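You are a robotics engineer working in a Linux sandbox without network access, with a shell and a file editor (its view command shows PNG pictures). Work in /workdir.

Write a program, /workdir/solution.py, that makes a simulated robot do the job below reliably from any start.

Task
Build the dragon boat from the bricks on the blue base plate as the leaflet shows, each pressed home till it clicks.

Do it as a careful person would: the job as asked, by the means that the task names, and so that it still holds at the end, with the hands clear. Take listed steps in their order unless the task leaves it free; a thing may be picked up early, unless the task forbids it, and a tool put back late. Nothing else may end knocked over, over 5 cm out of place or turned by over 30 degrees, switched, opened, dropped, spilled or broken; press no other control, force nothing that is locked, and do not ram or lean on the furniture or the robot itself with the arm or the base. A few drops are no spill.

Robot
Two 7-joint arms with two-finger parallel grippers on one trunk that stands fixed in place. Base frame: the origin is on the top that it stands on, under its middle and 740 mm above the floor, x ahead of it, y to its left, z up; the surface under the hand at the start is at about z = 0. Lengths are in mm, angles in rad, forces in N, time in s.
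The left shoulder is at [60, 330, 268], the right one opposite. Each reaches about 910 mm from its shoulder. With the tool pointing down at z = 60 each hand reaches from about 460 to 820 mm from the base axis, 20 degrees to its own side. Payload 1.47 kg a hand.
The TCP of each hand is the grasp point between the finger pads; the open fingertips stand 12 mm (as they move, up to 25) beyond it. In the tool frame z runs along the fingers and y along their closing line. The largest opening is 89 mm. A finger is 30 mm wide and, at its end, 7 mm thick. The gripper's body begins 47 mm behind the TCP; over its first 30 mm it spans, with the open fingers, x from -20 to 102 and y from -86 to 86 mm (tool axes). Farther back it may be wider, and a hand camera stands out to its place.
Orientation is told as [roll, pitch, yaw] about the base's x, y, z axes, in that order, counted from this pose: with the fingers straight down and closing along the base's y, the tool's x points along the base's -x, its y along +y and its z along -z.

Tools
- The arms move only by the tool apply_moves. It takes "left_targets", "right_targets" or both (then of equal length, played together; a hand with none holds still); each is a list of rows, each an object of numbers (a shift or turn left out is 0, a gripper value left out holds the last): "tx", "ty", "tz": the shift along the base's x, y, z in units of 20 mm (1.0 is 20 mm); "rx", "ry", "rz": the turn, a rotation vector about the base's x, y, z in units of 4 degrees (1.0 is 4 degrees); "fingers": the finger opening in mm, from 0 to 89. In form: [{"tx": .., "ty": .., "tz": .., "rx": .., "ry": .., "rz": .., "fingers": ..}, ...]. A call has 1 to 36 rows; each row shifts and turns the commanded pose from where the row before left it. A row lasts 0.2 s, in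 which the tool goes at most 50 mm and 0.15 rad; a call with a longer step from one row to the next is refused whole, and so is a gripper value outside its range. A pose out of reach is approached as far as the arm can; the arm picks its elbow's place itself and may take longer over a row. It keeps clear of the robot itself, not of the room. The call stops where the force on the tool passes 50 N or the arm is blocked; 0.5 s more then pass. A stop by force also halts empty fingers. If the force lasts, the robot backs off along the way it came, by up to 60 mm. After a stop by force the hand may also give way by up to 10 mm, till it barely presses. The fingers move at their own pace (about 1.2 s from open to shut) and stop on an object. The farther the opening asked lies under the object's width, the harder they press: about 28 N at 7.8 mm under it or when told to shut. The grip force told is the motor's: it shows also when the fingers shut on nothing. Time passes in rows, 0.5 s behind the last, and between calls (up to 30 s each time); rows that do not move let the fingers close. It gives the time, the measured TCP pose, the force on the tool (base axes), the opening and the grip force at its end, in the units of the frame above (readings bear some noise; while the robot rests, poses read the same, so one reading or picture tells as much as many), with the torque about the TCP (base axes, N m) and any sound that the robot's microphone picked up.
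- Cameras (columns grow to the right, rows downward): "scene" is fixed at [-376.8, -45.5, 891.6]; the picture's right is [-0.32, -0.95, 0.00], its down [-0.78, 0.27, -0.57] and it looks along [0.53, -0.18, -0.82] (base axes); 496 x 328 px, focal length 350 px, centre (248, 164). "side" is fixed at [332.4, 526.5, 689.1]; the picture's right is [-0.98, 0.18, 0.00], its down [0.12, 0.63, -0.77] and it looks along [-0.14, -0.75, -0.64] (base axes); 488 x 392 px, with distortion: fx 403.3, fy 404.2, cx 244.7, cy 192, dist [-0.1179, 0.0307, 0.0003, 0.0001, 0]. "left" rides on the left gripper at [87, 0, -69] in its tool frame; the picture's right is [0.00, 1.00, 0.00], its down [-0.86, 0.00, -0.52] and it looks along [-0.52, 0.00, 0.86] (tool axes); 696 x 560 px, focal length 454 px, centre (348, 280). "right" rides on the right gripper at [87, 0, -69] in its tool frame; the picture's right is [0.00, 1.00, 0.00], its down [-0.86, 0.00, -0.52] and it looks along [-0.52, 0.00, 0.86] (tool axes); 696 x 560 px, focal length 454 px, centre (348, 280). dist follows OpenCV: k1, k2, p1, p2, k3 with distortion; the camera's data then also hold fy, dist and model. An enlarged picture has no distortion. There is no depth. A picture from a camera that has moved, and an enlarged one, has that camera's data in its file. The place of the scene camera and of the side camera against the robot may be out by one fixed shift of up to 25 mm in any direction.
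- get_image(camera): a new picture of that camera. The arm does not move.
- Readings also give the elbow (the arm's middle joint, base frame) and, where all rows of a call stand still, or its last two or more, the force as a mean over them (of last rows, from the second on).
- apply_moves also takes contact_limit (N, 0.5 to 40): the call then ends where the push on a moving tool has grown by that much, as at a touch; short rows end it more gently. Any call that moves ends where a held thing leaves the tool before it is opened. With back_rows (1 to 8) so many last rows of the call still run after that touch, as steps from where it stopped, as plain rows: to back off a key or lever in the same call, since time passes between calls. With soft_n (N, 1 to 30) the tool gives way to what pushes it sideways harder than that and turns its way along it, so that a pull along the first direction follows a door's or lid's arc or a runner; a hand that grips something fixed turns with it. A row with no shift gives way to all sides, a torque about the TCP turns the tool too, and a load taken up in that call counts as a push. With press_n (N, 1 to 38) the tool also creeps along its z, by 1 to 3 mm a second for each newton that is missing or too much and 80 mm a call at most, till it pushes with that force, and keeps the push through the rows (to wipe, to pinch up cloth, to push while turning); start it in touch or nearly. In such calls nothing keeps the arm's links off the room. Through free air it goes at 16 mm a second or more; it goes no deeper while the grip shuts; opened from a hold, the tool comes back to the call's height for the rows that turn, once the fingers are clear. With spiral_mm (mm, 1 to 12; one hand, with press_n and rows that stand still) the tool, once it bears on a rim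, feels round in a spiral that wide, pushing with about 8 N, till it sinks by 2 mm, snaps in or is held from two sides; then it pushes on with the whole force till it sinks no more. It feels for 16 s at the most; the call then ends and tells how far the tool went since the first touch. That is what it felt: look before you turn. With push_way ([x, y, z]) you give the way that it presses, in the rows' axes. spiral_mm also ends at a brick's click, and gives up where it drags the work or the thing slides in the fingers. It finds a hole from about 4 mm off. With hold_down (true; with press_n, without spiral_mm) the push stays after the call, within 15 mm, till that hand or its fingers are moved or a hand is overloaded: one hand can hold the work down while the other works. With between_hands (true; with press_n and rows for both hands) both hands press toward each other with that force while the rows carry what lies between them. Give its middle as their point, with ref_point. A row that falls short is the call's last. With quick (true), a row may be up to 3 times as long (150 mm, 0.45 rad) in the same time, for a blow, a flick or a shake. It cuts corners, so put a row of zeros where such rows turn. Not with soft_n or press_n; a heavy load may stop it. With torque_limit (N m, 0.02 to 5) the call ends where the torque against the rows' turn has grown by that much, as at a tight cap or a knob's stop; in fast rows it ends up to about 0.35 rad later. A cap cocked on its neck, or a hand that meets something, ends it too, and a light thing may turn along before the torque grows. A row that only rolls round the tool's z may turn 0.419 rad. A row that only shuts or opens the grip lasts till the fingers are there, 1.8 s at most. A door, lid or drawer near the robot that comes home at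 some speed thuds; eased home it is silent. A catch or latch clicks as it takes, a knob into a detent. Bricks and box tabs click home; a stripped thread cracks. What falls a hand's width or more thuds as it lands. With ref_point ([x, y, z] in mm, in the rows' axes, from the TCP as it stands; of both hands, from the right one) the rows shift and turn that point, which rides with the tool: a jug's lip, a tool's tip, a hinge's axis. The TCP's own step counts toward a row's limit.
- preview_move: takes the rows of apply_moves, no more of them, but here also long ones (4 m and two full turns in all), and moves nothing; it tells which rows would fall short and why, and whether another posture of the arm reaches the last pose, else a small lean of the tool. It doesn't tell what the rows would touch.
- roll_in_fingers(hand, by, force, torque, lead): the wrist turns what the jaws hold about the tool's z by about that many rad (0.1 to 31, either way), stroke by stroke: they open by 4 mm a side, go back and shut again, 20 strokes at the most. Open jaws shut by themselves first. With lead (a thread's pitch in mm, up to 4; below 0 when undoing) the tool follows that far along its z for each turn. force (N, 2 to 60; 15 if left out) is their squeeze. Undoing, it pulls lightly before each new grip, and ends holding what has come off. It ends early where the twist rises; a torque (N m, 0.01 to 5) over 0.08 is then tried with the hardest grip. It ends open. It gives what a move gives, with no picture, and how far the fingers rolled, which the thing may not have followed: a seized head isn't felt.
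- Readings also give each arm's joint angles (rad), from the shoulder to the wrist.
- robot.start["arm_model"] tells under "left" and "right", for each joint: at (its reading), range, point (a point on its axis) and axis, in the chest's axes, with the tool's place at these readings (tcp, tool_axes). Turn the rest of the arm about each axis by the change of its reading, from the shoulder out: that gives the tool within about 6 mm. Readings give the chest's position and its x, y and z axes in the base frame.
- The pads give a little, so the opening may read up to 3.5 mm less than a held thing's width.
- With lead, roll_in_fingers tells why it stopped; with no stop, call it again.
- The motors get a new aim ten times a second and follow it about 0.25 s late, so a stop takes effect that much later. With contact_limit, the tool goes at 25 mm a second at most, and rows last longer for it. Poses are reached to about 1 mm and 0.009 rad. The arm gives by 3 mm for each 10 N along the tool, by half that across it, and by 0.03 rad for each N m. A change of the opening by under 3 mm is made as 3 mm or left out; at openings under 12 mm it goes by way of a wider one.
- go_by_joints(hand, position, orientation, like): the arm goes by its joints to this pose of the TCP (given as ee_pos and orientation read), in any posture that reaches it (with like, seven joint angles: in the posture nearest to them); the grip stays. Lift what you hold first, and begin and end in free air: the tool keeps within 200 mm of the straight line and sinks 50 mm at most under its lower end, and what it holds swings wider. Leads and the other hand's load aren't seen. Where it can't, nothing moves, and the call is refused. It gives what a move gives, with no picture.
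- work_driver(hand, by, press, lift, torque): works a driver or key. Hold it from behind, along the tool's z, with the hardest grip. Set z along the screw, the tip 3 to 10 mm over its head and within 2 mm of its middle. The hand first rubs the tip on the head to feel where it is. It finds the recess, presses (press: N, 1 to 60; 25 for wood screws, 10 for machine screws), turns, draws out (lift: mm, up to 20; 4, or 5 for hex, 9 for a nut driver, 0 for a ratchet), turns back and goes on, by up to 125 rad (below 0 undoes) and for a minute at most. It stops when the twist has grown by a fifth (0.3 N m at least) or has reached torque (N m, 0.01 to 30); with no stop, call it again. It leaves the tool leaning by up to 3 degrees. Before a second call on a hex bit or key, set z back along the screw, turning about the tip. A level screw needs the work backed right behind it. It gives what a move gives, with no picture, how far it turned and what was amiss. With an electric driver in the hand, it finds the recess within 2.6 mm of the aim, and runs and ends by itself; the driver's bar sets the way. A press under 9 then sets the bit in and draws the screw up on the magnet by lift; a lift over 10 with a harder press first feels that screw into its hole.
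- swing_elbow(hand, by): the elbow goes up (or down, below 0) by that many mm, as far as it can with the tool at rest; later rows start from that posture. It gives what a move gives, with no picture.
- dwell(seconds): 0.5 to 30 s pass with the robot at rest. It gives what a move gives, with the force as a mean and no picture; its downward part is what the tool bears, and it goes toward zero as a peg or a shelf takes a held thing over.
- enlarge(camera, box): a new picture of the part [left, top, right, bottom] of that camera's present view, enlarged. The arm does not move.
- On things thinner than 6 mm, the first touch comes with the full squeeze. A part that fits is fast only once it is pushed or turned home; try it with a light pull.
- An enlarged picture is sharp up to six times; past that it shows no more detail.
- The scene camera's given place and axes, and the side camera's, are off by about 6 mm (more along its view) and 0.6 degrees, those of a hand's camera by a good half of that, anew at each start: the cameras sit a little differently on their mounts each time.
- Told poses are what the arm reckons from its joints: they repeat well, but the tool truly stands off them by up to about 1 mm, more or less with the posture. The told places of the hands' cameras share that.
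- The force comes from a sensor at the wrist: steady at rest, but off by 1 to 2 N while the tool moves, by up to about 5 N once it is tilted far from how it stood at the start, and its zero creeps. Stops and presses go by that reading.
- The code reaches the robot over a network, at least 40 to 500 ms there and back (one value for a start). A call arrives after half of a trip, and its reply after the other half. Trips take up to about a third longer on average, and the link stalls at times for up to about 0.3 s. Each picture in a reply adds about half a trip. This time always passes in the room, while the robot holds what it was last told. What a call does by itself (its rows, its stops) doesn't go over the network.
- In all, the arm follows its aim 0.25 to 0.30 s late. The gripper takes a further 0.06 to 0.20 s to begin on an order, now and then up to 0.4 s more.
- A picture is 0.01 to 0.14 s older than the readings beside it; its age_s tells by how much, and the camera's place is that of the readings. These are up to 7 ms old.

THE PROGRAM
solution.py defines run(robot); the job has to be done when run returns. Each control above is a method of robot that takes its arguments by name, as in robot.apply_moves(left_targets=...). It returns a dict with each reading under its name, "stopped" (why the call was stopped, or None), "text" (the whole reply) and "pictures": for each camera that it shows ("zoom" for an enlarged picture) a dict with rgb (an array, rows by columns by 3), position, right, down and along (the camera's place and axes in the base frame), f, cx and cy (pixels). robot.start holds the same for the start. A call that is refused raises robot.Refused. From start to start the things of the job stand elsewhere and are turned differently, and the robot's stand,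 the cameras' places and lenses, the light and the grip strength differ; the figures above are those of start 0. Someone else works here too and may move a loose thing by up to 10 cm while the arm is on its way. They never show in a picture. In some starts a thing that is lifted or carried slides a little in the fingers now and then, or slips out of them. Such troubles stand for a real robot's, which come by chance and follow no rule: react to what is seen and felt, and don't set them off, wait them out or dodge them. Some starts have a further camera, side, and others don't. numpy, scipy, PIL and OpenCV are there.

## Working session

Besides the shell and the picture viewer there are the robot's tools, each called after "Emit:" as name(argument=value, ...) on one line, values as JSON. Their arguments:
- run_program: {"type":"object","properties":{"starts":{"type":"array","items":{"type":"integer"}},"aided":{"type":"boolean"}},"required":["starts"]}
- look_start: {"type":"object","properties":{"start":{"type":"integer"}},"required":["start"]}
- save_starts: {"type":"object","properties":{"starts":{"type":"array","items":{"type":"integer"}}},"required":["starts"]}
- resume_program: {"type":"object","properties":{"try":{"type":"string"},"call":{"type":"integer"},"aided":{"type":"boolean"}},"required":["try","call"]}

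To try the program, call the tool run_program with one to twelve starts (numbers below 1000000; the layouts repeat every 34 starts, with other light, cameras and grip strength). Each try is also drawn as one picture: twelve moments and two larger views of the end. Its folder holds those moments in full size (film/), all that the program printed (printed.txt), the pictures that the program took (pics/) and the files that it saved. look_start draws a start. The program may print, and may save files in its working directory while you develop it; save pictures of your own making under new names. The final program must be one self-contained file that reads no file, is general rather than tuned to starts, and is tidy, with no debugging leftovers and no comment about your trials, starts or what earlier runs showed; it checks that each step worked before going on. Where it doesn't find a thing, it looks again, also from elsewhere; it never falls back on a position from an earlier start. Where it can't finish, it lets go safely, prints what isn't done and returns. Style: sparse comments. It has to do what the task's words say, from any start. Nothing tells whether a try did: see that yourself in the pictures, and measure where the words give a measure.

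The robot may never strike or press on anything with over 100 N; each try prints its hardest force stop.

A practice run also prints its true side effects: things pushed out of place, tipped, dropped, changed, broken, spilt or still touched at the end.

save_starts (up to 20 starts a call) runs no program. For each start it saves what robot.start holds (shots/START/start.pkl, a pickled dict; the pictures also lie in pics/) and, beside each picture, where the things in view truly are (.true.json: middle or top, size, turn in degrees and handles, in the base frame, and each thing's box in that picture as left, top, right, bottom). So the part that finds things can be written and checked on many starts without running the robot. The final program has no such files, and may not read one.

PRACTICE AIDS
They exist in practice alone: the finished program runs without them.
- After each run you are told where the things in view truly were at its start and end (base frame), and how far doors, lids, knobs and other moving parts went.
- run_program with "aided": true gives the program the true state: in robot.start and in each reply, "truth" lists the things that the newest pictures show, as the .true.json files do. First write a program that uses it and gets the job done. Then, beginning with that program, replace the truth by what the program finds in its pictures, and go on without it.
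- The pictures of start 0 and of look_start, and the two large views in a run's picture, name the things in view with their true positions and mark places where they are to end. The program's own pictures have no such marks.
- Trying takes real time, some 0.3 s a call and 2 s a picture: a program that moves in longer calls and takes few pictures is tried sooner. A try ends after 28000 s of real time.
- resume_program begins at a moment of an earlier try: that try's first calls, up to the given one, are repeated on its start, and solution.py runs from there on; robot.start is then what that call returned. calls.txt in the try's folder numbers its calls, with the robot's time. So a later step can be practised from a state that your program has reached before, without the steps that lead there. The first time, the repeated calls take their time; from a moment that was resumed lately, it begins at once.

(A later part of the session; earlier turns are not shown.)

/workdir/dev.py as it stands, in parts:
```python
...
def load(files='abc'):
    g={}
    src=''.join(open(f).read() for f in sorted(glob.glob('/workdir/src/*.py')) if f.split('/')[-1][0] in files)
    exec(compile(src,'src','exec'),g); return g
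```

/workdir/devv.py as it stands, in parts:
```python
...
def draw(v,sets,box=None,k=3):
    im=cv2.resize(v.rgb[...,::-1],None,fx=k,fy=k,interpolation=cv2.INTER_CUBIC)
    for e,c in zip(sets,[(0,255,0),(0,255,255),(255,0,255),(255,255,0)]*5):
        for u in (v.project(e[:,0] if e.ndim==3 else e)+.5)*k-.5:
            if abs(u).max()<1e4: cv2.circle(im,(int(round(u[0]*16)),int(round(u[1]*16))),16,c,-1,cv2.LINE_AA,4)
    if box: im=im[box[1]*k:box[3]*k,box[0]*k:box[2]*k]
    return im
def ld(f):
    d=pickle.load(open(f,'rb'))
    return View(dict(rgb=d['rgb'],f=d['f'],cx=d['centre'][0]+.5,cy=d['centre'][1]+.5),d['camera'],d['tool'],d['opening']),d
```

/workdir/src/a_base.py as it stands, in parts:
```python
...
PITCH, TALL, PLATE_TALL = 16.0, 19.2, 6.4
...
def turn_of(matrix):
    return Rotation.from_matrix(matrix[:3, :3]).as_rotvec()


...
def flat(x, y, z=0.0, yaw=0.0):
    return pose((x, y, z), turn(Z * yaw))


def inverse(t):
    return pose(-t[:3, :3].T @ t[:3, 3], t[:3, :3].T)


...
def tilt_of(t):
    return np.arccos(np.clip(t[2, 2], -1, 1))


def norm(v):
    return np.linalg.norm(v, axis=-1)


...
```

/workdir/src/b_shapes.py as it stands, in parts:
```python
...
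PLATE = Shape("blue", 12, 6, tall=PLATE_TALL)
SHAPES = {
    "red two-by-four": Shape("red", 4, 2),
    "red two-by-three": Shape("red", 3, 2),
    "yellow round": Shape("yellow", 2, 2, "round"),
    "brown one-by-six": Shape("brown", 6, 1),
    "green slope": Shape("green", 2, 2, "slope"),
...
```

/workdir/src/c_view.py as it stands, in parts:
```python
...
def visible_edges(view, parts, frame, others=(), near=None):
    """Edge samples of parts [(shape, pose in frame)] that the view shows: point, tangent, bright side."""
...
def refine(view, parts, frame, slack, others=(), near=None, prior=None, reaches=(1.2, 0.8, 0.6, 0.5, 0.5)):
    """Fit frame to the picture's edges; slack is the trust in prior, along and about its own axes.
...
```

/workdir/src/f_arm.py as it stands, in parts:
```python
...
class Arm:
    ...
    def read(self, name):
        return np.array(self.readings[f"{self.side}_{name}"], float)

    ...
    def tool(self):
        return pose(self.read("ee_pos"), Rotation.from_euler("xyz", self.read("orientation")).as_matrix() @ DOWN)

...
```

```bash
cd /workdir; cat x5.py e5.py devv.py ov.py t5.py; cat dev.py | head -60
```

```text
np.set_printoptions(precision=2,suppress=True,linewidth=200)
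def near(T,name,p):
    return min([t for t in T if name in t['name']],key=lambda t:np.linalg.norm(np.array(t['centre'][:2])-p[:2]))
def go(A,T):
    A.call('go_by_joints',hand=A.side,position=T[:3,3].tolist(),orientation=Rotation.from_matrix(T[:3,:3]@DOWN).as_euler('xyz').tolist());A.aim=T
def down(x,y,z,a): return flat(x,y,z,a)@pose(axes=DOWN)
def extra(r): return [l[:90] for l in r['text'].split('\n') if not l.startswith(('time_s','left','right','chest','stopped in'))]
def show(A,t,r=None): print(t,A.tool[:3,3],'F',A.read('ft_force'),'T',A.read('ft_torque'),A.opening,extra(r) if r else '')
I=np.eye(4)
def fit(v,parts,F,others=(),r=3,slack=[9,9,9,.05,.05,.1],near=None):
    F,sc=sweep(v,parts,F,moves_of(grid(span(r,.5),span(r,.5),span(r,1.))),others,near)
    return refine(v,parts,F,slack,others,near,reaches=(1.2,1.,.8,.6,.5,.5))
def vec(T): return np.r_[T[:3,3],np.degrees(turn_of(T))]
class X1:
    def __init__(s,robot,side):
        s.rd=dict(robot.start);s.robot=robot;s.A=A=Arm(robot,side,s.rd);s.O=O=Arm(robot,'right' if side=='left' else 'left',s.rd)
        s.T=robot.start['truth'];pl=near(s.T,'plate',np.zeros(2));s.P=flat(*pl['centre'][:2],0,np.radians(pl['yaw']));s.built=[(PLATE,I)];s.n=0
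    def setup(s,A):
        sg=1 if A.side=='left' else -1
        go(A,down(330,sg*400,150,0));print(A.calibrate(),vec(inverse(A.told_mount)@A.mount))
    def save(s,v,tag):
        import pickle
        s.n+=1;pickle.dump(dict(rgb=v.rgb,f=v.f,centre=v.centre,camera=v.camera,tool=v.tool,opening=v.opening,P=s.P,held=getattr(s,'held',None),tag=tag),open(f'v{s.n:03d}.pkl','wb'))
    def pick(s,name,key,q,G):
        A=s.A;b=near(s.T,name,np.array(q));s.sh=sh=SHAPES[key];a=np.radians(b['yaw'])
        B=flat(*b['centre'][:2],0,a)
        go(A,shifted(down(*b['centre'][:2],0,wrap(a,np.pi)),Z*90));A.grip(60)
        v=A.look(carry(B,sh.outline*1.3))
        if sh.form=='slope': B=max((sweep(v,[(sh,I)],B@flat(0,0,0,k*np.pi/2),moves_of(grid(span(2,.5),span(2,.5),[0]))) for k in range(4)),key=lambda r:r[1])[0]
        B,ag,n=fit(v,[(sh,I)],B,slack=[9,9,1,.003,.003,.1]);print(key,vec(B),ag)
        opts=[B@flat(0,0,0,k*2*np.pi/sh.symmetry) for k in range(sh.symmetry)]
        B=min(opts,key=lambda B:abs(wrap(yaw_of(B@G@pose(axes=DOWN)))));B=flat(*B[:2,3],0,yaw_of(B))
        go(A,shifted(B@G,Z*50));A.move(B@G,fingers=sh.half[1]*2+16);A.grip(0);s.held=inverse(A.tool)@B;show(A,'grip');A.move(shifted(A.aim,Z*(60+19*s.lv)))
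    def measure(s,at,tag=''):
        A=s.A;H=A.tool@s.held
        v=A.look(np.r_[carry(H,s.sh.outline),carry(s.P@at,s.sh.outline*[1,1,0]+0),carry(s.P@at,grid([-45,45],[-45,45],[0]))])
        H=v.tool@s.held
        H,a1,n1=fit(v,[(s.sh,I)],H,r=2,slack=[5,5,5,.01,.05,.01]);s.held=inverse(v.tool)@H
        s.P,a2,n2=fit(v,s.built,s.P,[(s.sh,H)],slack=[5,5,5,.01,.01,.05]);s.save(v,tag)
        s.tool=v.tool;e=inverse(s.P@at)@H;print('  ',tag,'err',vec(e),f'{a1:.2f} {a2:.2f}','held',s.held[:3,3],'P',s.P[:3,3]);return e
    def align(s,at,off,tol=.3):
        A=s.A;goal=s.P@at@pose(off)@inverse(s.held);best=None;aim=goal
        for i in range(8):
            A.move(aim);e=goal[:3,3]-A.tool[:3,3]
            if best is None or norm(e[:2])<best[0]: best=norm(e[:2]),aim
            if norm(e[:2])<tol: return
            aim=shifted(goal,np.r_[.6*circle(7)[i%7][:2],0])
        A.move(best[1])
def slot(c,r,lv,yaw=0): return flat((c-5.5)*16,(r-2.5)*16,PLATE_TALL+lv*TALL,yaw)
def run(robot):
    s=X1(robot,'left');A=s.A;go(s.O,down(330,-330,300,0));s.setup(A);s.lv=0
    s.pick('two-by-four','red two-by-four',[273,251],down(0,0,32,0))
    at=slot(3.5,2.5,0)
    go(A,shifted(s.P@at@inverse(s.held),Z*40));A.move(shifted(A.aim,-Z*30));s.measure(at)
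    for off in ([0,0],[.6,0],[1.2,0],[-1,0],[0,.7],[0,-1.3],[1.8,0],[0,0]):
        s.align(at,[*off,6]);s.measure(at,f'hover{off}')
        r=A.move(shifted(A.aim,-Z*10),step=1,contact_limit=3);show(A,'touch',r);s.measure(at,'touch')
        if off!=[0,0] or s.n<5: A.move(shifted(A.aim,Z*6));s.measure(at,'up')
    for i in range(14):
        r=A.move(shifted(A.aim,-Z*1.1));r2=A.play([{},{}]);show(A,'push',r);print(extra(r2),end='')
        if 'click' in r['text']+r2['text']: print(r['text']);break
    s.measure(at,'end');A.grip(50);A.move(shifted(A.aim,Z*20));s.held=inverse(A.tool)@s.P@at;s.measure(at,'free')
import dev,pickle,time,sys
globals().update(dev.load('abcdefghijklmnop'))
np.set_printoptions(precision=2,suppress=True,linewidth=200)
MOUNT0=pose([87,0,-69],np.array([[0,1,0],[-0.8556,0,-0.5176],[-0.5176,0,0.8556]]).T)
def camof(p):
    return pose(p['position'],Rotation.from_matrix(np.c_[p['right'],p['down'],p['along']]).as_matrix())
def toolof(last,h): return pose(last[h+'_ee_pos'],Rotation.from_euler('xyz',last[h+'_orientation']).as_matrix()@DOWN)
def mk(d):
    return View(d['pic'],camof(d['pic']),toolof(d['last'],d['hand']),d['last'][d['hand']+'_opening'])
NAMES={'red two-by-four brick':'red two-by-four','red two-by-three brick':'red two-by-three','yellow round brick':'yellow round','brown one-by-six brick':'brown one-by-six','green two-by-two sloped brick':'green slope','green two-by-two brick':'green two-by-two','green two-by-three brick':'green two-by-three','orange two-by-two sloped brick':'orange slope','white round brick':'white round'}
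def draw(v,sets,box=None,k=3):
    im=cv2.resize(v.rgb[...,::-1],None,fx=k,fy=k,interpolation=cv2.INTER_CUBIC)
    for e,c in zip(sets,[(0,255,0),(0,255,255),(255,0,255),(255,255,0)]*5):
        for u in (v.project(e[:,0] if e.ndim==3 else e)+.5)*k-.5:
            if abs(u).max()<1e4: cv2.circle(im,(int(round(u[0]*16)),int(round(u[1]*16))),16,c,-1,cv2.LINE_AA,4)
    if box: im=im[box[1]*k:box[3]*k,box[0]*k:box[2]*k]
    return im
def ld(f):
    d=pickle.load(open(f,'rb'))
    return View(dict(rgb=d['rgb'],f=d['f'],cx=d['centre'][0]+.5,cy=d['centre'][1]+.5),d['camera'],d['tool'],d['opening']),d
import pickle,json,glob,os,numpy as np,cv2
def truth(s):
    th={}
    out=[]
    for f in glob.glob(f'shots/{s}/pics/*.true.json'):
        for t in json.load(open(f))['things']:
            k=(t['name'],tuple(t['centre']))
            th[k]=t
    return list(th.values())
if __name__=='__main__':
  for s in range(40):
    if not os.path.exists(f'shots/{s}/start.pkl'): continue
    st=pickle.load(open(f'shots/{s}/start.pkl','rb'))
    T=truth(s)
    p=[t for t in T if 'plate' in t['name']]
    l=[t for t in T if 'leaflet' in t['name']]
    b=[t for t in T if 'brick' in t['name']]
    o=[t['name'] for t in T if t not in p+l+b]
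    c=np.array([t['centre'] for t in b])
    print(s,list(st['pictures']),'plate',[(t['centre'],t['yaw'],t['size']) for t in p],'leaf',[(t['centre'],t['yaw'],t['size']) for t in l],len(b),c.min(0),c.max(0),o)
    print('    ',st['left_ee_pos'],st['right_ee_pos'],st['chest position'],st['pictures']['scene']['position'],st['pictures']['scene']['rgb'].shape,st['pictures']['left']['rgb'].shape,st['pictures']['left']['f'], st['arm_model']['left']['point'][0])
from devv import *
import glob
I=np.eye(4)
def dims(v,sh,F,others=(),usef=False,parts=None):
    for it in range(3):
        e=visible_edges(v,[(sh,I)],F,others);n,m,w=find_edges(v,e,max(2.5,.7*v.scale(F[:3,3])));R=pixel_rates(v,e[:,0],n)
        loc=carry(inverse(F),e[:,0]);ring=norm(e[:,2])>0
        r=np.min(norm(loc[:,None,:2]-sh.studs[None,:,:2]),1);out=ring&(r>4);inn=ring&(r<4)
        rb=(R*e[:,2]).sum(1);rz=R@F[:3,2]
        o=np.sign(loc)*(abs(abs(loc)-[*sh.half,99])<.01) if sh.form!='round' else unit(loc*[1,1,0])
        ro=(R*(o@F[:3,:3].T)).sum(1)
        lip=(abs(loc[:,2]-LIP)<.01)&(sh.form=='slope')
        J=np.c_[R,np.cross(e[:,0]-F[:3,3],R),-rb*out,rb*inn,rz*ring,ro*~ring,-rz*(loc[:,2]<.01),rz*lip,((v.project(e[:,0])-v.centre)*n).sum(1)/100*usef]
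        x=np.zeros(13)
        for k in range(8):
            ww=w/(1+((m-J@x)/.7)**2);x=np.linalg.solve((J.T*ww)@J+np.eye(13)*.05,(J.T*ww)@m)
        F=pose(F[:3,3]+x[:3],turn(x[3:6])@F[:3,:3])
    return x[6:],np.median(abs(m-J@x))*1.48,F
if __name__=='__main__':
  print('dRout dRin dStud dHalf dTall dLip df%')
  for f in sorted(glob.glob('runs/012_start6/v*.pkl'))[::5]:
    v,d=ld(f);H=v.tool@d['held'];sh=SHAPES['red two-by-four']
    for uf in (0,1):
        a=dims(v,sh,H,usef=uf);b=dims(v,PLATE,d['P'],[(sh,H)],usef=uf);print(a[0],f'{a[1]:.2f}',b[0],f'{b[1]:.2f}')
  D=pickle.load(open(f'runs/010_start6/D.pkl','rb'))+pickle.load(open(f'runs/010_start27/D.pkl','rb'))
  for d in D:
    if d['tag']=='plate':
        v=mk(d);t=d['truth'][0];F=flat(*t['centre'][:2],0,np.radians(t['yaw']));parts=[(PLATE,I)]
        F,_=sweep(v,parts,F,moves_of(grid(span(7,.7),span(7,.7),span(4,2))));F,_,_=refine(v,parts,F,[9,9,9,.05,.05,.1],reaches=(1.2,1.2,.8,.8,.6,.5,.5))
        b=dims(v,PLATE,F,usef=1);print(b[0],f'{b[1]:.2f}')
import glob,pickle
def load(files='abc'):
    g={}
    src=''.join(open(f).read() for f in sorted(glob.glob('/workdir/src/*.py')) if f.split('/')[-1][0] in files)
    exec(compile(src,'src','exec'),g); return g
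```

```bash
cd /workdir; cat runs/012_start6/printed.txt | cut -c1-190; ls runs/012_start6 runs/012_start6/pics | head -70; cat > t6.py <<'E'
from devv import *
import glob
fs=sorted(glob.glob('runs/012_start6/v*.pkl'))
v,d=ld(fs[-1]);I=np.eye(4)
def slot(c,r,lv,yaw=0): return flat((c-5.5)*16,(r-2.5)*16,PLATE_TALL+lv*TALL,yaw)
sh=SHAPES['red two-by-four']
e=visible_edges(v,[(PLATE,I),(sh,slot(3.5,2.5,0))],d['P'])
cv2.imwrite('/tmp/a.png',draw(v,[e],k=2))
print(v.rgb.shape)
E
python t6.py
```

```text
True [-0.94 -0.02  4.1   0.02 -0.05 -0.22]
red two-by-four [273.38 252.84  -1.62   0.17   0.16 -99.43] 0.7256461232604374
grip [273.  253.   31.8] F [-0.2  0.1  0.4] T [ 0.02 -0.01  0.  ] 31.5 
    err [-0.34 -0.16 10.2   0.16 -0.24 -0.35] 0.91 0.69 held [ 0.81  0.01 32.3 ] P [286.64  25.61  -0.65]
   hover[0, 0] err [ 0.38 -1.    6.44  0.15 -0.23  0.15] 0.91 0.72 held [ 0.78  0.01 32.33] P [286.51  25.43  -0.79]
touch [286.   55.9  42. ] F [ 0.3 -0.1  0.3] T [ 0.    0.04 -0.01] 31.5 []
   touch err [ 0.73 -0.7   3.89  0.33 -0.31  0.23] 0.92 0.77 held [ 0.8   0.03 32.31] P [286.37  25.63  -0.7 ]
   up err [ 0.22 -0.99  9.78  0.02 -0.17  0.11] 0.92 0.73 held [ 0.83  0.01 32.3 ] P [286.79  25.48  -0.56]
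   hover[0.6, 0] err [ 0.13 -1.13  5.48 -0.34  0.09 -0.46] 0.91 0.77 held [ 0.78  0.01 32.32] P [286.57  25.42  -0.59]
touch [286.2  56.1  42.1] F [-0.3  0.   0.4] T [ 0.   -0.01 -0.01] 31.5 []
   touch err [ 0.27 -0.72  4.16 -0.31  0.1  -0.45] 0.93 0.75 held [ 0.8   0.03 32.31] P [286.77  25.54  -0.53]
   up err [-0.07 -1.83 10.24 -0.26  0.14 -0.34] 0.93 0.74 held [ 0.79  0.02 32.31] P [286.55  25.58  -0.85]
   hover[1.2, 0] err [ 1.21 -1.04  5.51 -0.05 -0.3   0.04] 0.92 0.77 held [ 0.77  0.04 32.32] P [286.64  25.4   -0.72]
touch [286.   55.5  42.1] F [0.  0.  0.3] T [0.01 0.   0.  ] 31.5 []
   touch err [ 1.27 -0.95  4.02  0.03 -0.21  0.1 ] 0.92 0.76 held [ 0.8   0.02 32.3 ] P [286.56  25.38  -0.7 ]
   up err [ 0.99 -1.   10.01  0.03 -0.13  0.15] 0.91 0.73 held [ 0.83  0.01 32.29] P [286.69  25.12  -0.65]
   hover[-1, 0] err [-0.55 -0.89  5.63  0.37  0.12  0.06] 0.93 0.77 held [ 0.78  0.01 32.33] P [286.67  25.45  -0.74]
touch [285.9  56.8  42.2] F [-0.2  0.3  0.8] T [-0.03  0.01 -0.01] 31.5 []
   touch err [-0.55 -0.96  4.26  0.26  0.12 -0.01] 0.93 0.76 held [ 0.8   0.01 32.29] P [287.09  25.52  -0.67]
   up err [-0.6  -0.9  10.04  0.53  0.12  0.14] 0.92 0.74 held [ 0.78  0.   32.32] P [286.7   25.02  -0.65]
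   hover[0, 0.7] err [ 0.19 -0.46  5.99  0.16 -0.22  0.1 ] 0.92 0.74 held [ 0.8   0.02 32.29] P [286.94  25.2   -0.58]
touch [286.7  56.4  41.3] F [ 0.1 -0.2  0.2] T [-0.02  0.01  0.  ] 31.5 []
   touch err [ 0.45  0.01  3.17  0.16 -0.29 -0.01] 0.93 0.74 held [ 0.82  0.01 32.29] P [286.81  25.35  -0.77]
   up err [ 0.5  -0.04  3.13  0.07 -0.29 -0.07] 0.93 0.73 held [ 0.78 -0.01 32.31] P [286.47  26.04   4.99]
   hover[0, -1.3] err [ 0.44  0.05  3.19  0.3  -0.25  0.11] 0.91 0.78 held [ 0.79  0.01 32.3 ] P [283.91  27.35   7.34]
touch [284.9  57.8  41.3] F [-0.2 -0.2  0.3] T [-0.01 -0.01  0.01] 31.5 []
   touch err [0.4  0.01 3.27 0.01 0.22 0.08] 0.92 0.74 held [ 0.82  0.03 32.29] P [284.78  27.52  -0.65]
   up err [ 0.45 -0.03  3.22 -0.22  0.18 -0.02] 0.91 0.72 held [ 0.8   0.01 32.3 ] P [284.17  27.16   5.26]
   hover[1.8, 0] err [ 0.48 -0.07  3.18 -0.36  0.12 -0.12] 0.91 0.76 held [ 0.79 -0.01 32.3 ] P [283.99  25.65   8.26]
touch [283.6  56.3  41.3] F [ 0.  -0.1  0.4] T [-0.01  0.    0.  ] 31.5 []
   touch err [ 2.72  0.04 -2.67 -0.07  1.12  0.65] 0.92 0.15 held [ 0.82  0.05 32.29] P [283.17  27.77   5.92]
   up err [ 0.44 -0.02  3.21  0.14 -0.09 -0.03] 0.93 0.73 held [ 0.81 -0.01 32.28] P [283.49  25.6    5.3 ]
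   hover[0, 0] err [ 0.45 -0.03  3.19  0.08 -0.1  -0.04] 0.91 0.72 held [ 0.81  0.01 32.3 ] P [282.82  26.69   8.11]
touch [283.3  56.3  41.3] F [0.1 0.1 0.2] T [ 0.01  0.01 -0.02] 31.5 []
   touch err [ 0.41  0.05  3.2   0.31 -0.06  0.09] 0.92 0.75 held [ 0.84  0.03 32.26] P [283.23  25.6   -0.48]
push [283.   56.8  41.2] F [-0.5  0.1  3.3] T [-0.05  0.   -0.01] 31.5 []
[]push [283.1  56.7  41.2] F [-1.2  0.8  5.9] T [-0.05  0.04 -0.02] 31.5 []
[]push [283.1  56.7  41. ] F [-1.9  1.3  8.3] T [-0.01  0.09 -0.01] 31.5 []
[]push [283.3  56.7  40.9] F [-2.9  1.7 11.2] T [0.02 0.1  0.02] 31.5 []
[]push [283.5  56.5  40.8] F [-3.6  2.4 13.8] T [ 0.02  0.12 -0.02] 31.5 []
[]push [283.5  56.5  40.8] F [-3.3  1.6 15.8] T [ 0.03  0.13 -0.03] 31.5 []
[]push [283.5  56.7  40.6] F [-4.   2.2 18.4] T [ 0.02  0.17 -0.03] 31.5 []
[]push [283.8  56.5  38.9] F [-3.9  1.8 17.3] T [ 0.08  0.13 -0.02] 31.5 []
[]push [283.9  56.4  38.9] F [-4.4  2.1 19. ] T [ 0.08  0.16 -0.02] 31.5 []
[]push [284.2  56.4  37.9] F [-3.7  2.6 18.9] T [-0.17  0.25 -0.09] 31.5 ['heard: click']
[]time_s: 127.3
left_ee_pos: [284.0, 56.5, 38.0]
left_orientation: [0.0, -0.002, -1.544]
left_ft_force: [-3.9, 2.4, 19.1]
left_ft_torque: [-0.03, 0.29, -0.04]
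left_opening: 31.5
left_gripper_force: 28.0
left_joint angles: [-0.661, -0.909, 1.627, 2.564, 1.21, 1.004, 1.639]
left_elbow: [-91.9, 146.1, 446.0]
right_ee_pos: [330.9, -328.8, 299.8]
right_orientation: [-0.002, 0.002, 0.0]
right_ft_force: [0.2, 0.1, -0.3]
right_ft_torque: [-0.02, 0.02, -0.01]
right_opening: 88.8
right_gripper_force: 0.0
right_joint angles: [1.066, -1.021, -0.649, 2.405, -0.543, 1.644, -2.496]
right_elbow: [-22.9, -545.0, 457.1]
left joints allow a turn about the tool's z of: [5.411, -0.873]
chest position: [-0.0, -0.0, 267.8]
chest axes: [[1.0, 0.0, 0.0002], [0.0, 1.0, 0.0], [-0.0002, 0.0, 1.0]]
heard: click
   end err [ 0.49  0.01 -0.27 -0.06 -0.29  0.01] 0.94 0.73 held [ 0.76 -0.01 32.19] P [284.14  25.69  -0.57]
   free err [ 0.51  0.05 -0.37  0.08 -0.26  0.01] 0.93 0.81 held [-0.16  0.85 44.59] P [284.33  25.54  -0.43]
runs/012_start6:
calls.txt
film
film.png
pics
printed.txt
solution.py
v001.pkl
v002.pkl
v003.pkl
v004.pkl
v005.pkl
v006.pkl
v007.pkl
v008.pkl
v009.pkl
v010.pkl
v011.pkl
v012.pkl
v013.pkl
v014.pkl
v015.pkl
v016.pkl
v017.pkl
v018.pkl
v019.pkl
v020.pkl
v021.pkl
v022.pkl
v023.pkl
v024.pkl
v025.pkl
v026.pkl

runs/012_start6/pics:
000_left.json
000_left.png
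000_right.json
000_right.png
000_scene.json
000_scene.png
000_side.json
000_side.png
005_left.json
005_left.png
007_left.json
007_left.png
011_zoom.json
011_zoom.png
020_zoom.json
020_zoom.png
031_zoom.json
031_zoom.png
034_zoom.json
034_zoom.png
036_zoom.json
036_zoom.png
047_zoom.json
047_zoom.png
050_zoom.json
050_zoom.png
052_zoom.json
052_zoom.png
062_zoom.json
062_zoom.png
065_zoom.json
065_zoom.png
067_zoom.json
067_zoom.png
078_zoom.json
(560, 696, 3)
```

View /tmp/a.png

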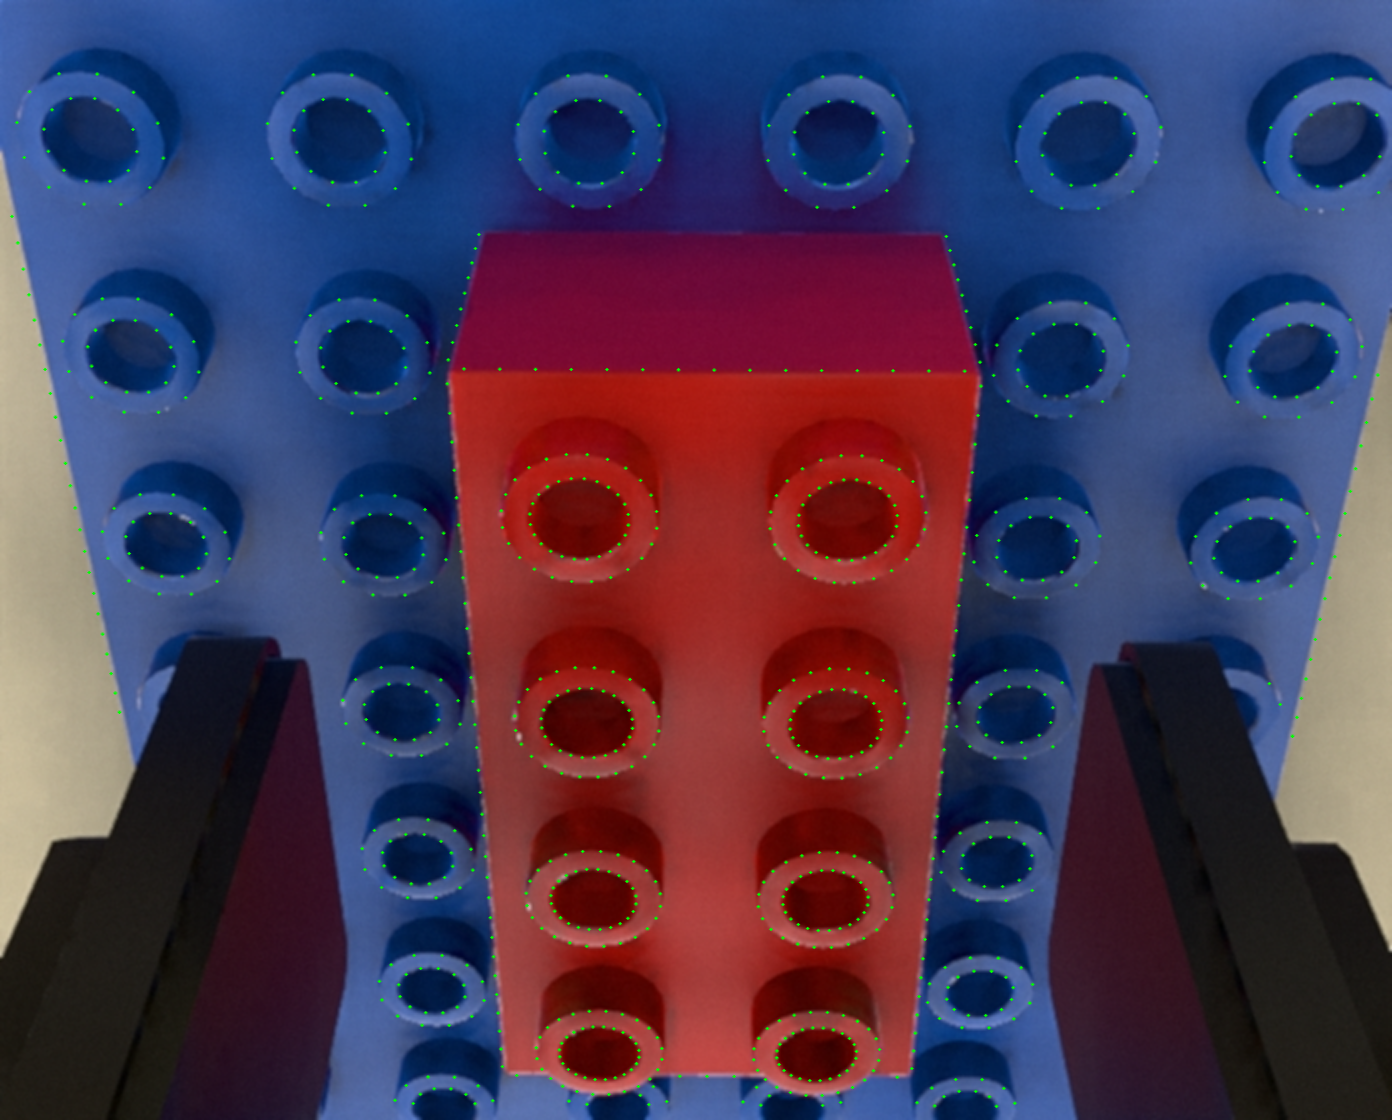

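```bash
cd /workdir; cat > t6.py <<'E'
from devv import *
import glob,copy
fs=sorted(glob.glob('runs/012_start6/v*.pkl'))
I=np.eye(4)
def slot(c,r,lv,yaw=0): return flat((c-5.5)*16,(r-2.5)*16,PLATE_TALL+lv*TALL,yaw)
def vec(T): return np.r_[T[:3,3],np.degrees(turn_of(T))]
sh=SHAPES['red two-by-four']
def only(s,kind):
    s=copy.copy(s);ring=norm(s.samples[:,4])>0
    r=np.min(norm(s.samples[:,0,None,:2]-s.studs[None,:,:2]),1)
    s.samples=s.samples[{'ring':ring,'out':ring&(r>4),'in':ring&(r<4),'edge':~ring,'all':ring|True}[kind]];return s
for f in [fs[-1],fs[-2],fs[-3],fs[12],fs[2],fs[5]]:
  v,d=ld(f);print(d['tag'])
  for kb,kp in [('all','all'),('ring','ring'),('out','out'),('in','in'),('edge','ring'),('all','ring')]:
    H=v.tool@d['held'];P=d['P']
    H,a,n=refine(v,[(only(sh,kb),I)],H,[5,5,5,.01,.05,.01],reaches=(.6,.5,.5,.4))
    P,a2,n2=refine(v,[(only(PLATE,kp),I)],P,[5,5,5,.01,.01,.05],[(sh,H)],reaches=(.6,.5,.5,.4))
    print('  ',kb,kp,vec(inverse(P@slot(3.5,2.5,0))@H),f'{a:.2f} {a2:.2f}',P[:3,3],np.degrees(tilt_of(P)).round(2))
E
python t6.py; python - <<'E'
import pickle,os
for s in range(40):
    if not os.path.exists(f'/workdir/shots/{s}/start.pkl'): continue
    st=pickle.load(open(f'/workdir/shots/{s}/start.pkl','rb'))
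    print(s,[(k,p['rgb'].shape[:2],round(p['f']),'dist' in p) for k,p in st['pictures'].items() if k in('left','right')],end=' | ')
E
```

```text
free
   all all [ 0.52  0.06 -0.38  0.09 -0.26  0.01] 0.89 0.77 [284.32  25.55  -0.42] 0.05
   ring ring [ 0.52  0.04 -0.41  0.05 -0.28 -0.01] 0.87 0.83 [284.33  25.59  -0.38] 0.05
   out out [ 0.    0.02  0.03  0.02 -0.03 -0.01] 0.82 0.77 [284.36  25.54  -0.52] 0.09
   in in [ 0.79  0.07 -0.64  0.08 -0.43 -0.02] 0.90 0.88 [284.32  25.66  -0.26] 0.07
   edge ring [ 0.48  0.04 -0.16  0.03 -0.31  0.03] 0.93 0.83 [284.32  25.59  -0.38] 0.05
   all ring [ 0.56  0.06 -0.44  0.08 -0.29  0.  ] 0.89 0.83 [284.33  25.59  -0.38] 0.05
end
   all all [ 0.52  0.01 -0.3  -0.05 -0.31  0.01] 0.91 0.65 [284.13  25.71  -0.55] 0.15
   ring ring [ 0.42  0.03 -0.26  0.01 -0.28  0.03] 0.89 0.76 [284.1   25.78  -0.49] 0.1
   out out [0.01 0.03 0.   0.03 0.   0.01] 0.85 0.72 [284.1   25.72  -0.53] 0.09
   in in [ 0.69  0.06 -0.46  0.04 -0.49  0.02] 0.91 0.86 [284.09  25.86  -0.42] 0.15
   edge ring [ 0.52  0.01 -0.28 -0.09 -0.28  0.04] 0.95 0.77 [284.1   25.77  -0.49] 0.11
   all ring [ 0.58  0.02 -0.37 -0.   -0.34  0.04] 0.91 0.76 [284.1   25.78  -0.49] 0.1
touch
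   all all [ 0.44  0.02  3.16  0.2  -0.08  0.04] 0.88 0.65 [283.3   25.63  -0.44] 0.02
   ring ring [ 0.58  0.01  2.99  0.19 -0.17  0.02] 0.86 0.80 [283.33  25.73  -0.34] 0.05
   out out [ 0.09  0.03  3.39  0.15  0.07 -0.01] 0.83 0.72 [283.34  25.64  -0.52] 0.11
   in in [ 0.98  0.03  2.7   0.27 -0.39  0.05] 0.92 0.89 [283.33  25.78  -0.23] 0.03
   edge ring [ 0.47 -0.    3.06  0.11 -0.01  0.04] 0.99 0.80 [283.33  25.73  -0.34] 0.05
   all ring [ 0.53  0.01  3.03  0.17 -0.12  0.03] 0.88 0.80 [283.33  25.73  -0.34] 0.05
up
   all all [-0.57 -0.89  9.98  0.54  0.11  0.14] 0.87 0.60 [286.69  25.05  -0.61] 0.08
   ring ring [-0.39 -0.87  9.77  0.6  -0.04  0.19] 0.85 0.77 [286.64  25.17  -0.49] 0.05
   out out [-1.01 -0.85 10.22  0.59  0.33  0.17] 0.82 0.69 [286.67  25.12  -0.64] 0.1
   in in [-0.13 -0.85  9.53  0.6  -0.19  0.16] 0.90 0.89 [286.65  25.24  -0.37] 0.07
   edge ring [-0.54 -0.9   9.87  0.51  0.15  0.15] 0.95 0.77 [286.64  25.17  -0.49] 0.05
   all ring [-0.46 -0.88  9.82  0.59  0.03  0.17] 0.87 0.77 [286.64  25.17  -0.49] 0.05
touch
   all all [ 0.75 -0.67  3.87  0.43 -0.33  0.29] 0.88 0.71 [286.3   25.65  -0.69] 0.13
   ring ring [ 0.63 -0.72  3.88  0.21 -0.25  0.18] 0.86 0.78 [286.43  25.71  -0.56] 0.08
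   out out [ 0.28 -0.75  4.13  0.16 -0.03  0.15] 0.83 0.72 [286.47  25.65  -0.67] 0.1
   in in [ 0.86 -0.72  3.69  0.23 -0.38  0.2 ] 0.90 0.88 [286.44  25.77  -0.45] 0.08
   edge ring [ 0.76 -0.73  3.78  0.15 -0.2   0.18] 1.00 0.78 [286.43  25.71  -0.56] 0.08
   all ring [ 0.81 -0.71  3.75  0.23 -0.31  0.19] 0.88 0.78 [286.43  25.71  -0.56] 0.08
touch
   all all [ 0.26 -0.74  4.19 -0.37  0.1  -0.48] 0.88 0.69 [286.82  25.53  -0.55] 0.35
   ring ring [ 0.35 -0.68  4.01 -0.15  0.06 -0.38] 0.87 0.79 [286.62  25.64  -0.37] 0.1
   out out [-0.08 -0.64  4.32 -0.09  0.34 -0.32] 0.86 0.73 [286.63  25.55  -0.47] 0.09
   in in [ 0.73 -0.72  3.71 -0.25 -0.15 -0.45] 0.88 0.86 [286.65  25.71  -0.26] 0.16
   edge ring [ 0.31 -0.64  4.04 -0.1   0.2  -0.3 ] 0.98 0.79 [286.62  25.64  -0.37] 0.1
   all ring [ 0.38 -0.67  3.98 -0.12  0.07 -0.34] 0.88 0.79 [286.62  25.64  -0.37] 0.1
0 [('right', (560, 696), 454, False), ('left', (560, 696), 454, False)] | 1 [('right', (560, 696), 454, False), ('left', (560, 696), 454, False)] | 2 [('right', (560, 696), 454, False), ('left', (560, 696), 454, False)] | 3 [('right', (560, 696), 454, False), ('left', (560, 696), 454, False)] | 4 [('right', (560, 696), 454, False), ('left', (560, 696), 454, False)] | 5 [('right', (560, 696), 454, False), ('left', (560, 696), 454, False)] | 6 [('right', (560, 696), 454, False), ('left', (560, 696), 454, False)] | 7 [('right', (560, 696), 454, False), ('left', (560, 696), 454, False)] | 8 [('right', (560, 696), 454, False), ('left', (560, 696), 454, False)] | 9 [('right', (560, 696), 454, False), ('left', (560, 696), 454, False)] | 10 [('right', (560, 696), 454, False), ('left', (560, 696), 454, False)] | 11 [('right', (560, 696), 454, False), ('left', (560, 696), 454, False)] | 12 [('right', (560, 696), 454, False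), ('left', (560, 696), 454, False)] | 13 [('right', (560, 696), 454, False), ('left', (560, 696), 454, False)] | 14 [('right', (560, 696), 454, False), ('left', (560, 696), 454, False)] | 15 [('right', (560, 696), 454, False), ('left', (560, 696), 454, False)] | 16 [('right', (560, 696), 454, False), ('left', (560, 696), 454, False)] | 17 [('right', (560, 696), 454, False), ('left', (560, 696), 454, False)] | 18 [('right', (560, 696), 454, False), ('left', (560, 696), 454, False)] | 19 [('right', (560, 696), 454, False), ('left', (560, 696), 454, False)] | 20 [('right', (560, 696), 454, False), ('left', (560, 696), 454, False)] | 21 [('right', (560, 696), 454, False), ('left', (560, 696), 454, False)] | 22 [('right', (560, 696), 454, False), ('left', (560, 696), 454, False)] | 23 [('right', (560, 696), 454, False), ('left', (560, 696), 454, False)] | 24 [('right', (560, 696), 454, False), ('left', (560, 696), 454, False)] | 26 [('right', (560, 696), 454, False), ('left', (560, 696), 454, False)] | 27 [('right', (560, 696), 454, False), ('left', (560, 696), 454, False)] | 28 [('right', (560, 696), 454, False), ('left', (560, 696), 454, False)] | 29 [('right', (560, 696), 454, False), ('left', (560, 696), 454, False)] | 30 [('right', (560, 696), 454, False), ('left', (560, 696), 454, False)] | 31 [('right', (560, 696), 454, False), ('left', (560, 696), 454, False)] | 32 [('right', (560, 696), 454, False), ('left', (560, 696), 454, False)] | 33 [('right', (560, 696), 454, False), ('left', (560, 696), 454, False)] | 34 [('right', (560, 696), 454, False), ('left', (560, 696), 454, False)] | 35 [('right', (560, 696), 454, False), ('left', (560, 696), 454, False)] | 36 [('right', (560, 696), 454, False), ('left', (560, 696), 454, False)] | 37 [('right', (560, 696), 454, False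), ('left', (560, 696), 454, False)] | 38 [('right', (560, 696), 454, False), ('left', (560, 696), 454, False)] | 39 [('right', (560, 696), 454, False), ('left', (560, 696), 454, False)] | 
```

```bash
cd /workdir; cat > t7.py <<'E'
exec(open('t6.py').read().split('for f in')[0])
v,d=ld(fs[-1])
H=d['P']@slot(3.5,2.5,0)
P,a2,n2=refine(v,[(only(PLATE,'out'),I)],d['P'],[5,5,5,.01,.01,.05],[(sh,H)],reaches=(.6,.5,.5,.4))
H=P@slot(3.5,2.5,0)
e=visible_edges(v,[(sh,I)],H);e2=visible_edges(v,[(PLATE,I)],P,[(sh,H)])
a=draw(v,[e,e2],box=(215,100,345,310),k=6);b=draw(v,[e,e2],box=(240,350,370,560),k=6)
cv2.imwrite('/tmp/a.png',np.hstack([a,b]))
for g in (1,1.5,2.2):
  v,d=ld(fs[-1]);v.rgb=((v.rgb/255.)**g*255*(1+(g-1)*.8)).astype(np.float32);print(g)
  for kb,kp in [('all','all'),('out','out'),('in','in'),('edge','out')]:
    H=v.tool@d['held'];P=d['P']
    H,a,n=refine(v,[(only(sh,kb),I)],H,[5,5,5,.01,.05,.01],reaches=(.6,.5,.5,.4))
    P,a2,n2=refine(v,[(only(PLATE,kp),I)],P,[5,5,5,.01,.01,.05],[(sh,H)],reaches=(.6,.5,.5,.4))
    print('  ',kb,kp,vec(inverse(P@slot(3.5,2.5,0))@H),f'{a:.2f} {a2:.2f}',P[:3,3],np.degrees(tilt_of(P)).round(2))
E
python t7.py
```

```text
1
   all all [ 0.52  0.06 -0.38  0.09 -0.26  0.01] 0.89 0.77 [284.32  25.55  -0.42] 0.05
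   out out [ 0.    0.02  0.03  0.02 -0.03 -0.01] 0.82 0.77 [284.36  25.54  -0.52] 0.09
   in in [ 0.79  0.07 -0.64  0.08 -0.43 -0.02] 0.90 0.88 [284.32  25.66  -0.26] 0.07
   edge out [ 0.42  0.01 -0.06  0.   -0.37  0.01] 0.93 0.78 [284.36  25.54  -0.51] 0.09
1.5
   all all [ 0.61  0.05 -0.48  0.06 -0.31  0.01] 0.89 0.74 [284.33  25.57  -0.41] 0.06
   out out [ 0.02  0.02 -0.02 -0.   -0.03 -0.01] 0.84 0.81 [284.36  25.54  -0.49] 0.11
   in in [ 0.85  0.03 -0.69  0.04 -0.51 -0.04] 0.89 0.85 [284.31  25.71  -0.24] 0.05
   edge out [ 0.52  0.03 -0.32  0.03 -0.27  0.01] 0.98 0.80 [284.37  25.54  -0.49] 0.1
2.2
   all all [ 0.69  0.04 -0.56  0.03 -0.35  0.01] 0.87 0.72 [284.34  25.56  -0.43] 0.07
   out out [ 0.07  0.02 -0.08 -0.02 -0.04 -0.02] 0.85 0.81 [284.37  25.54  -0.47] 0.12
   in in [ 0.88  0.01 -0.72  0.02 -0.57 -0.05] 0.87 0.81 [284.31  25.76  -0.23] 0.08
   edge out [ 0.63  0.03 -0.51  0.02 -0.28  0.  ] 1.00 0.81 [284.37  25.54  -0.47] 0.12
```

View /tmp/a.png

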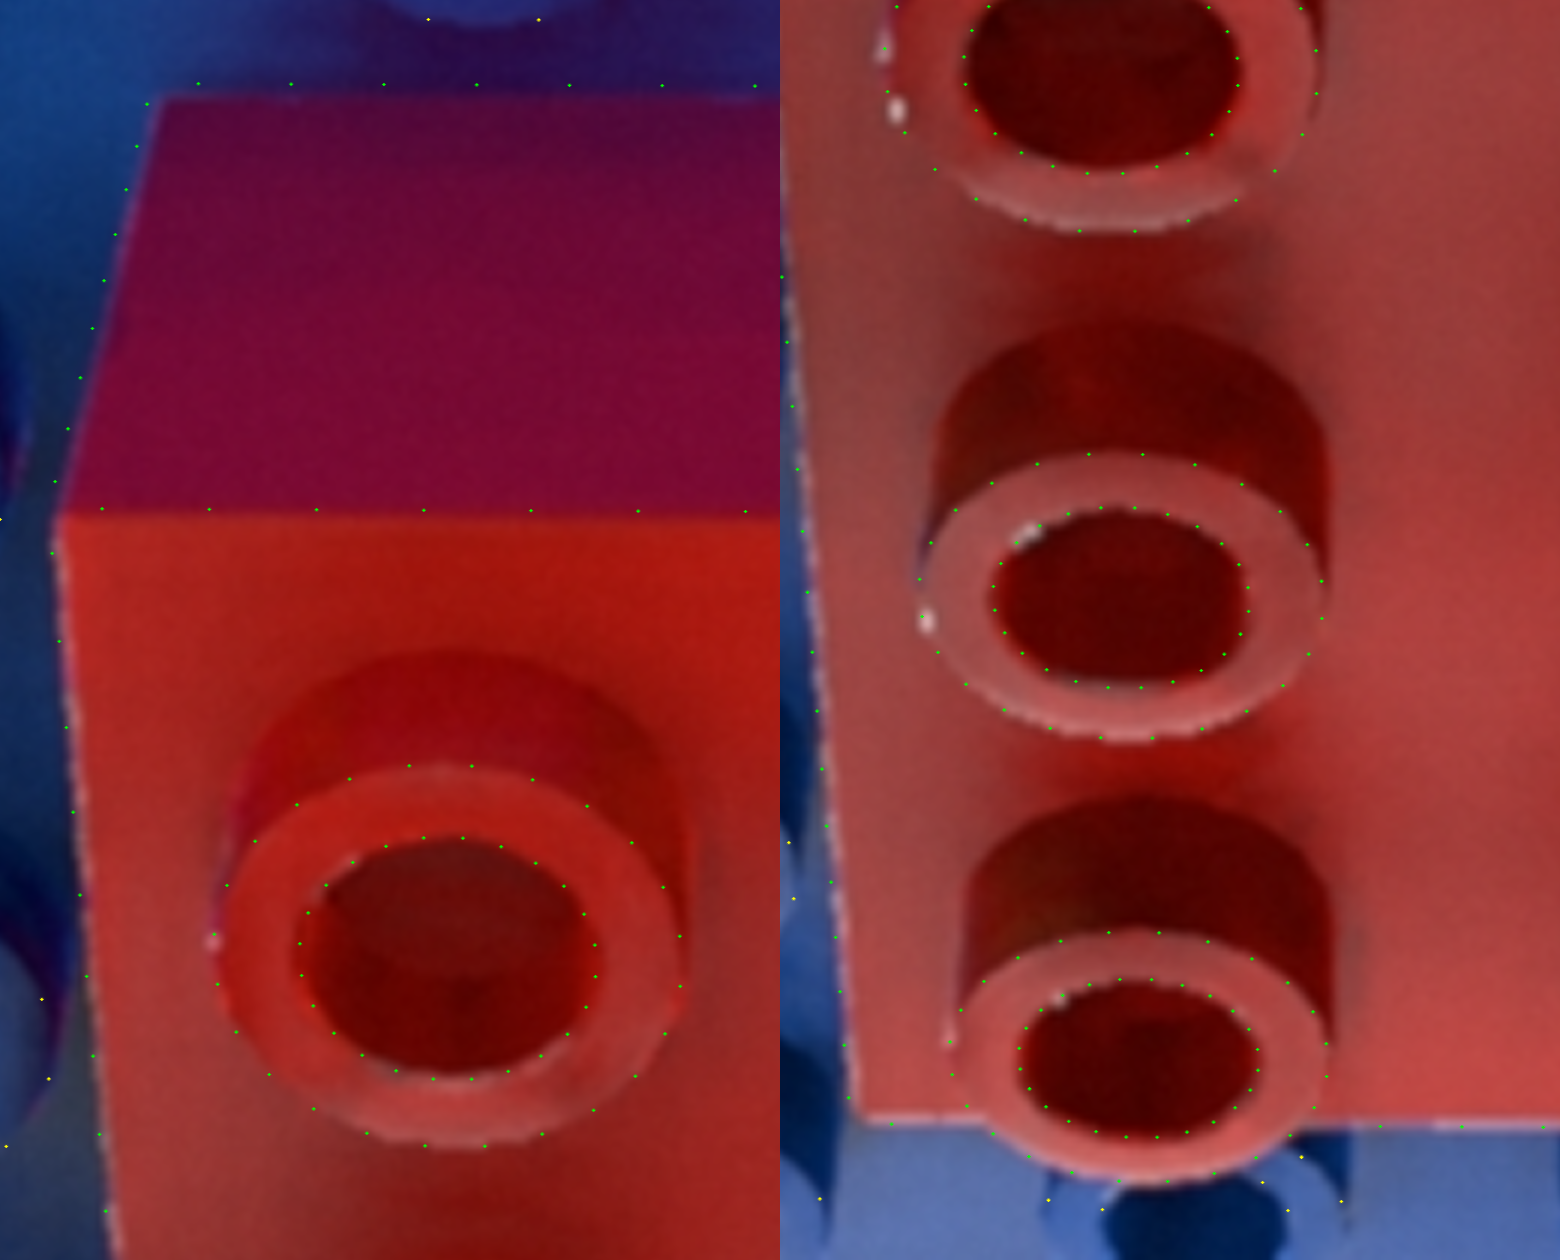

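```bash
cd /workdir; cat e4.py; ls runs/011_start6; head -c 3500 runs/011_start6/printed.txt; cat exlib.py | head -40
```

```text
def run(robot):
    L=H(robot,'left');O=[]
    L.go([380,200,100],[0,0,0.3])
    for d in ([.2,0,0],[0,.2,0],[0,0,.2],[-.2,0,0]):
        for i in range(22): L.rel(d);O.append([*d,0,*L.p,*L.g('orientation')])
    for i in range(14): L.rel([0,0,0],[0,0,.002]);O.append([0,0,0,.002,*L.p,*L.g('orientation')])
    for i in range(14): L.rel([0,0,0],[.002,0,0]);O.append([0,0,0,.002,*L.p,*L.g('orientation')])
    for i in range(12): L.go([380+.25*i,200,100],[0,0,0.3]);O.append([0,0,0,0,*L.p,*L.g('orientation')])
    np.save('O.npy',O)
O.npy
calls.txt
film
film.png
pics
printed.txt
solution.py
import numpy as np, cv2
from scipy.spatial.transform import Rotation as Rot
np.set_printoptions(precision=2,suppress=True,linewidth=200)
R0=np.diag([-1.,1,-1])
class H:
    def __init__(s,robot,hand):
        s.r=robot;s.h=hand;s.last=robot.start
    def g(s,k): return np.array(s.last[s.h+'_'+k])
    @property
    def p(s): return s.g('ee_pos')
    @property
    def R(s): return Rot.from_euler('xyz',s.g('orientation'))
    def rows(s,rows,**kw):
        s.last=s.r.apply_moves(**{s.h+'_targets':rows},**kw); return s.last
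    def rel(s,d,w=(0,0,0),step=30,fingers=None,tail=0,**kw):
        d=np.array(d,float);w=np.array(w,float)
        n=int(max(1,np.ceil(np.linalg.norm(d)/step),np.ceil(np.linalg.norm(w)/0.12)))
        row=dict(zip(['tx','ty','tz','rx','ry','rz'],[*(d/n/20).tolist(),*(np.degrees(w)/n/4).tolist()]))
        if fingers is not None: row['fingers']=fingers
        return s.rows([row]*n+[{}]*tail,**kw)
    def to(s,p,e=None,**kw):
        w=(0,0,0) if e is None else (Rot.from_euler('xyz',e)*s.R.inv()).as_rotvec()
        return s.rel(np.array(p)-s.p,w,**kw)
    def go(s,p,e,**kw):
        s.last=s.r.go_by_joints(hand=s.h,position=list(map(float,p)),orientation=list(map(float,e)),**kw)
    def grip(s,o): return s.rows([{'fingers':o},{},{}])
    def show(s,t=''):
        extra=[l for l in s.last['text'].split('\n') if not any(l.startswith(k) for k in ('time_s','left_','right_','chest','left joints','right joints'))]
        print(t,s.last['time_s'],s.p,s.g('orientation').tolist(),'F',s.g('ft_force'),'T',s.g('ft_torque'),'o',s.g('opening'),s.g('gripper_force'),s.last['stopped'],extra)
    def pic(s,name,box=None,cam=None):
        cam=cam or s.h
        r=s.r.get_image(camera=cam) if box is None else s.r.enlarge(camera=cam,box=box)
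        p=list(r['pictures'].values())[0]
        cv2.imwrite(name+'.png',p['rgb'][...,::-1]); return p
def proj(p,X):
    d=np.array(X)-p['position']
    return np.array([p['cx']+p['f']*d@p['right']/(d@p['along']), p['cy']+p['f']*d@p['down']/(d@p['along'])])
def near(T,name,p):
    return min([t for t in T if name in t['name']],key=lambda t:np.linalg.norm(np.array(t['centre'][:2])-p[:2]))
def wrap(a,per=2*np.pi): return (a+per/2)%per-per/2
```

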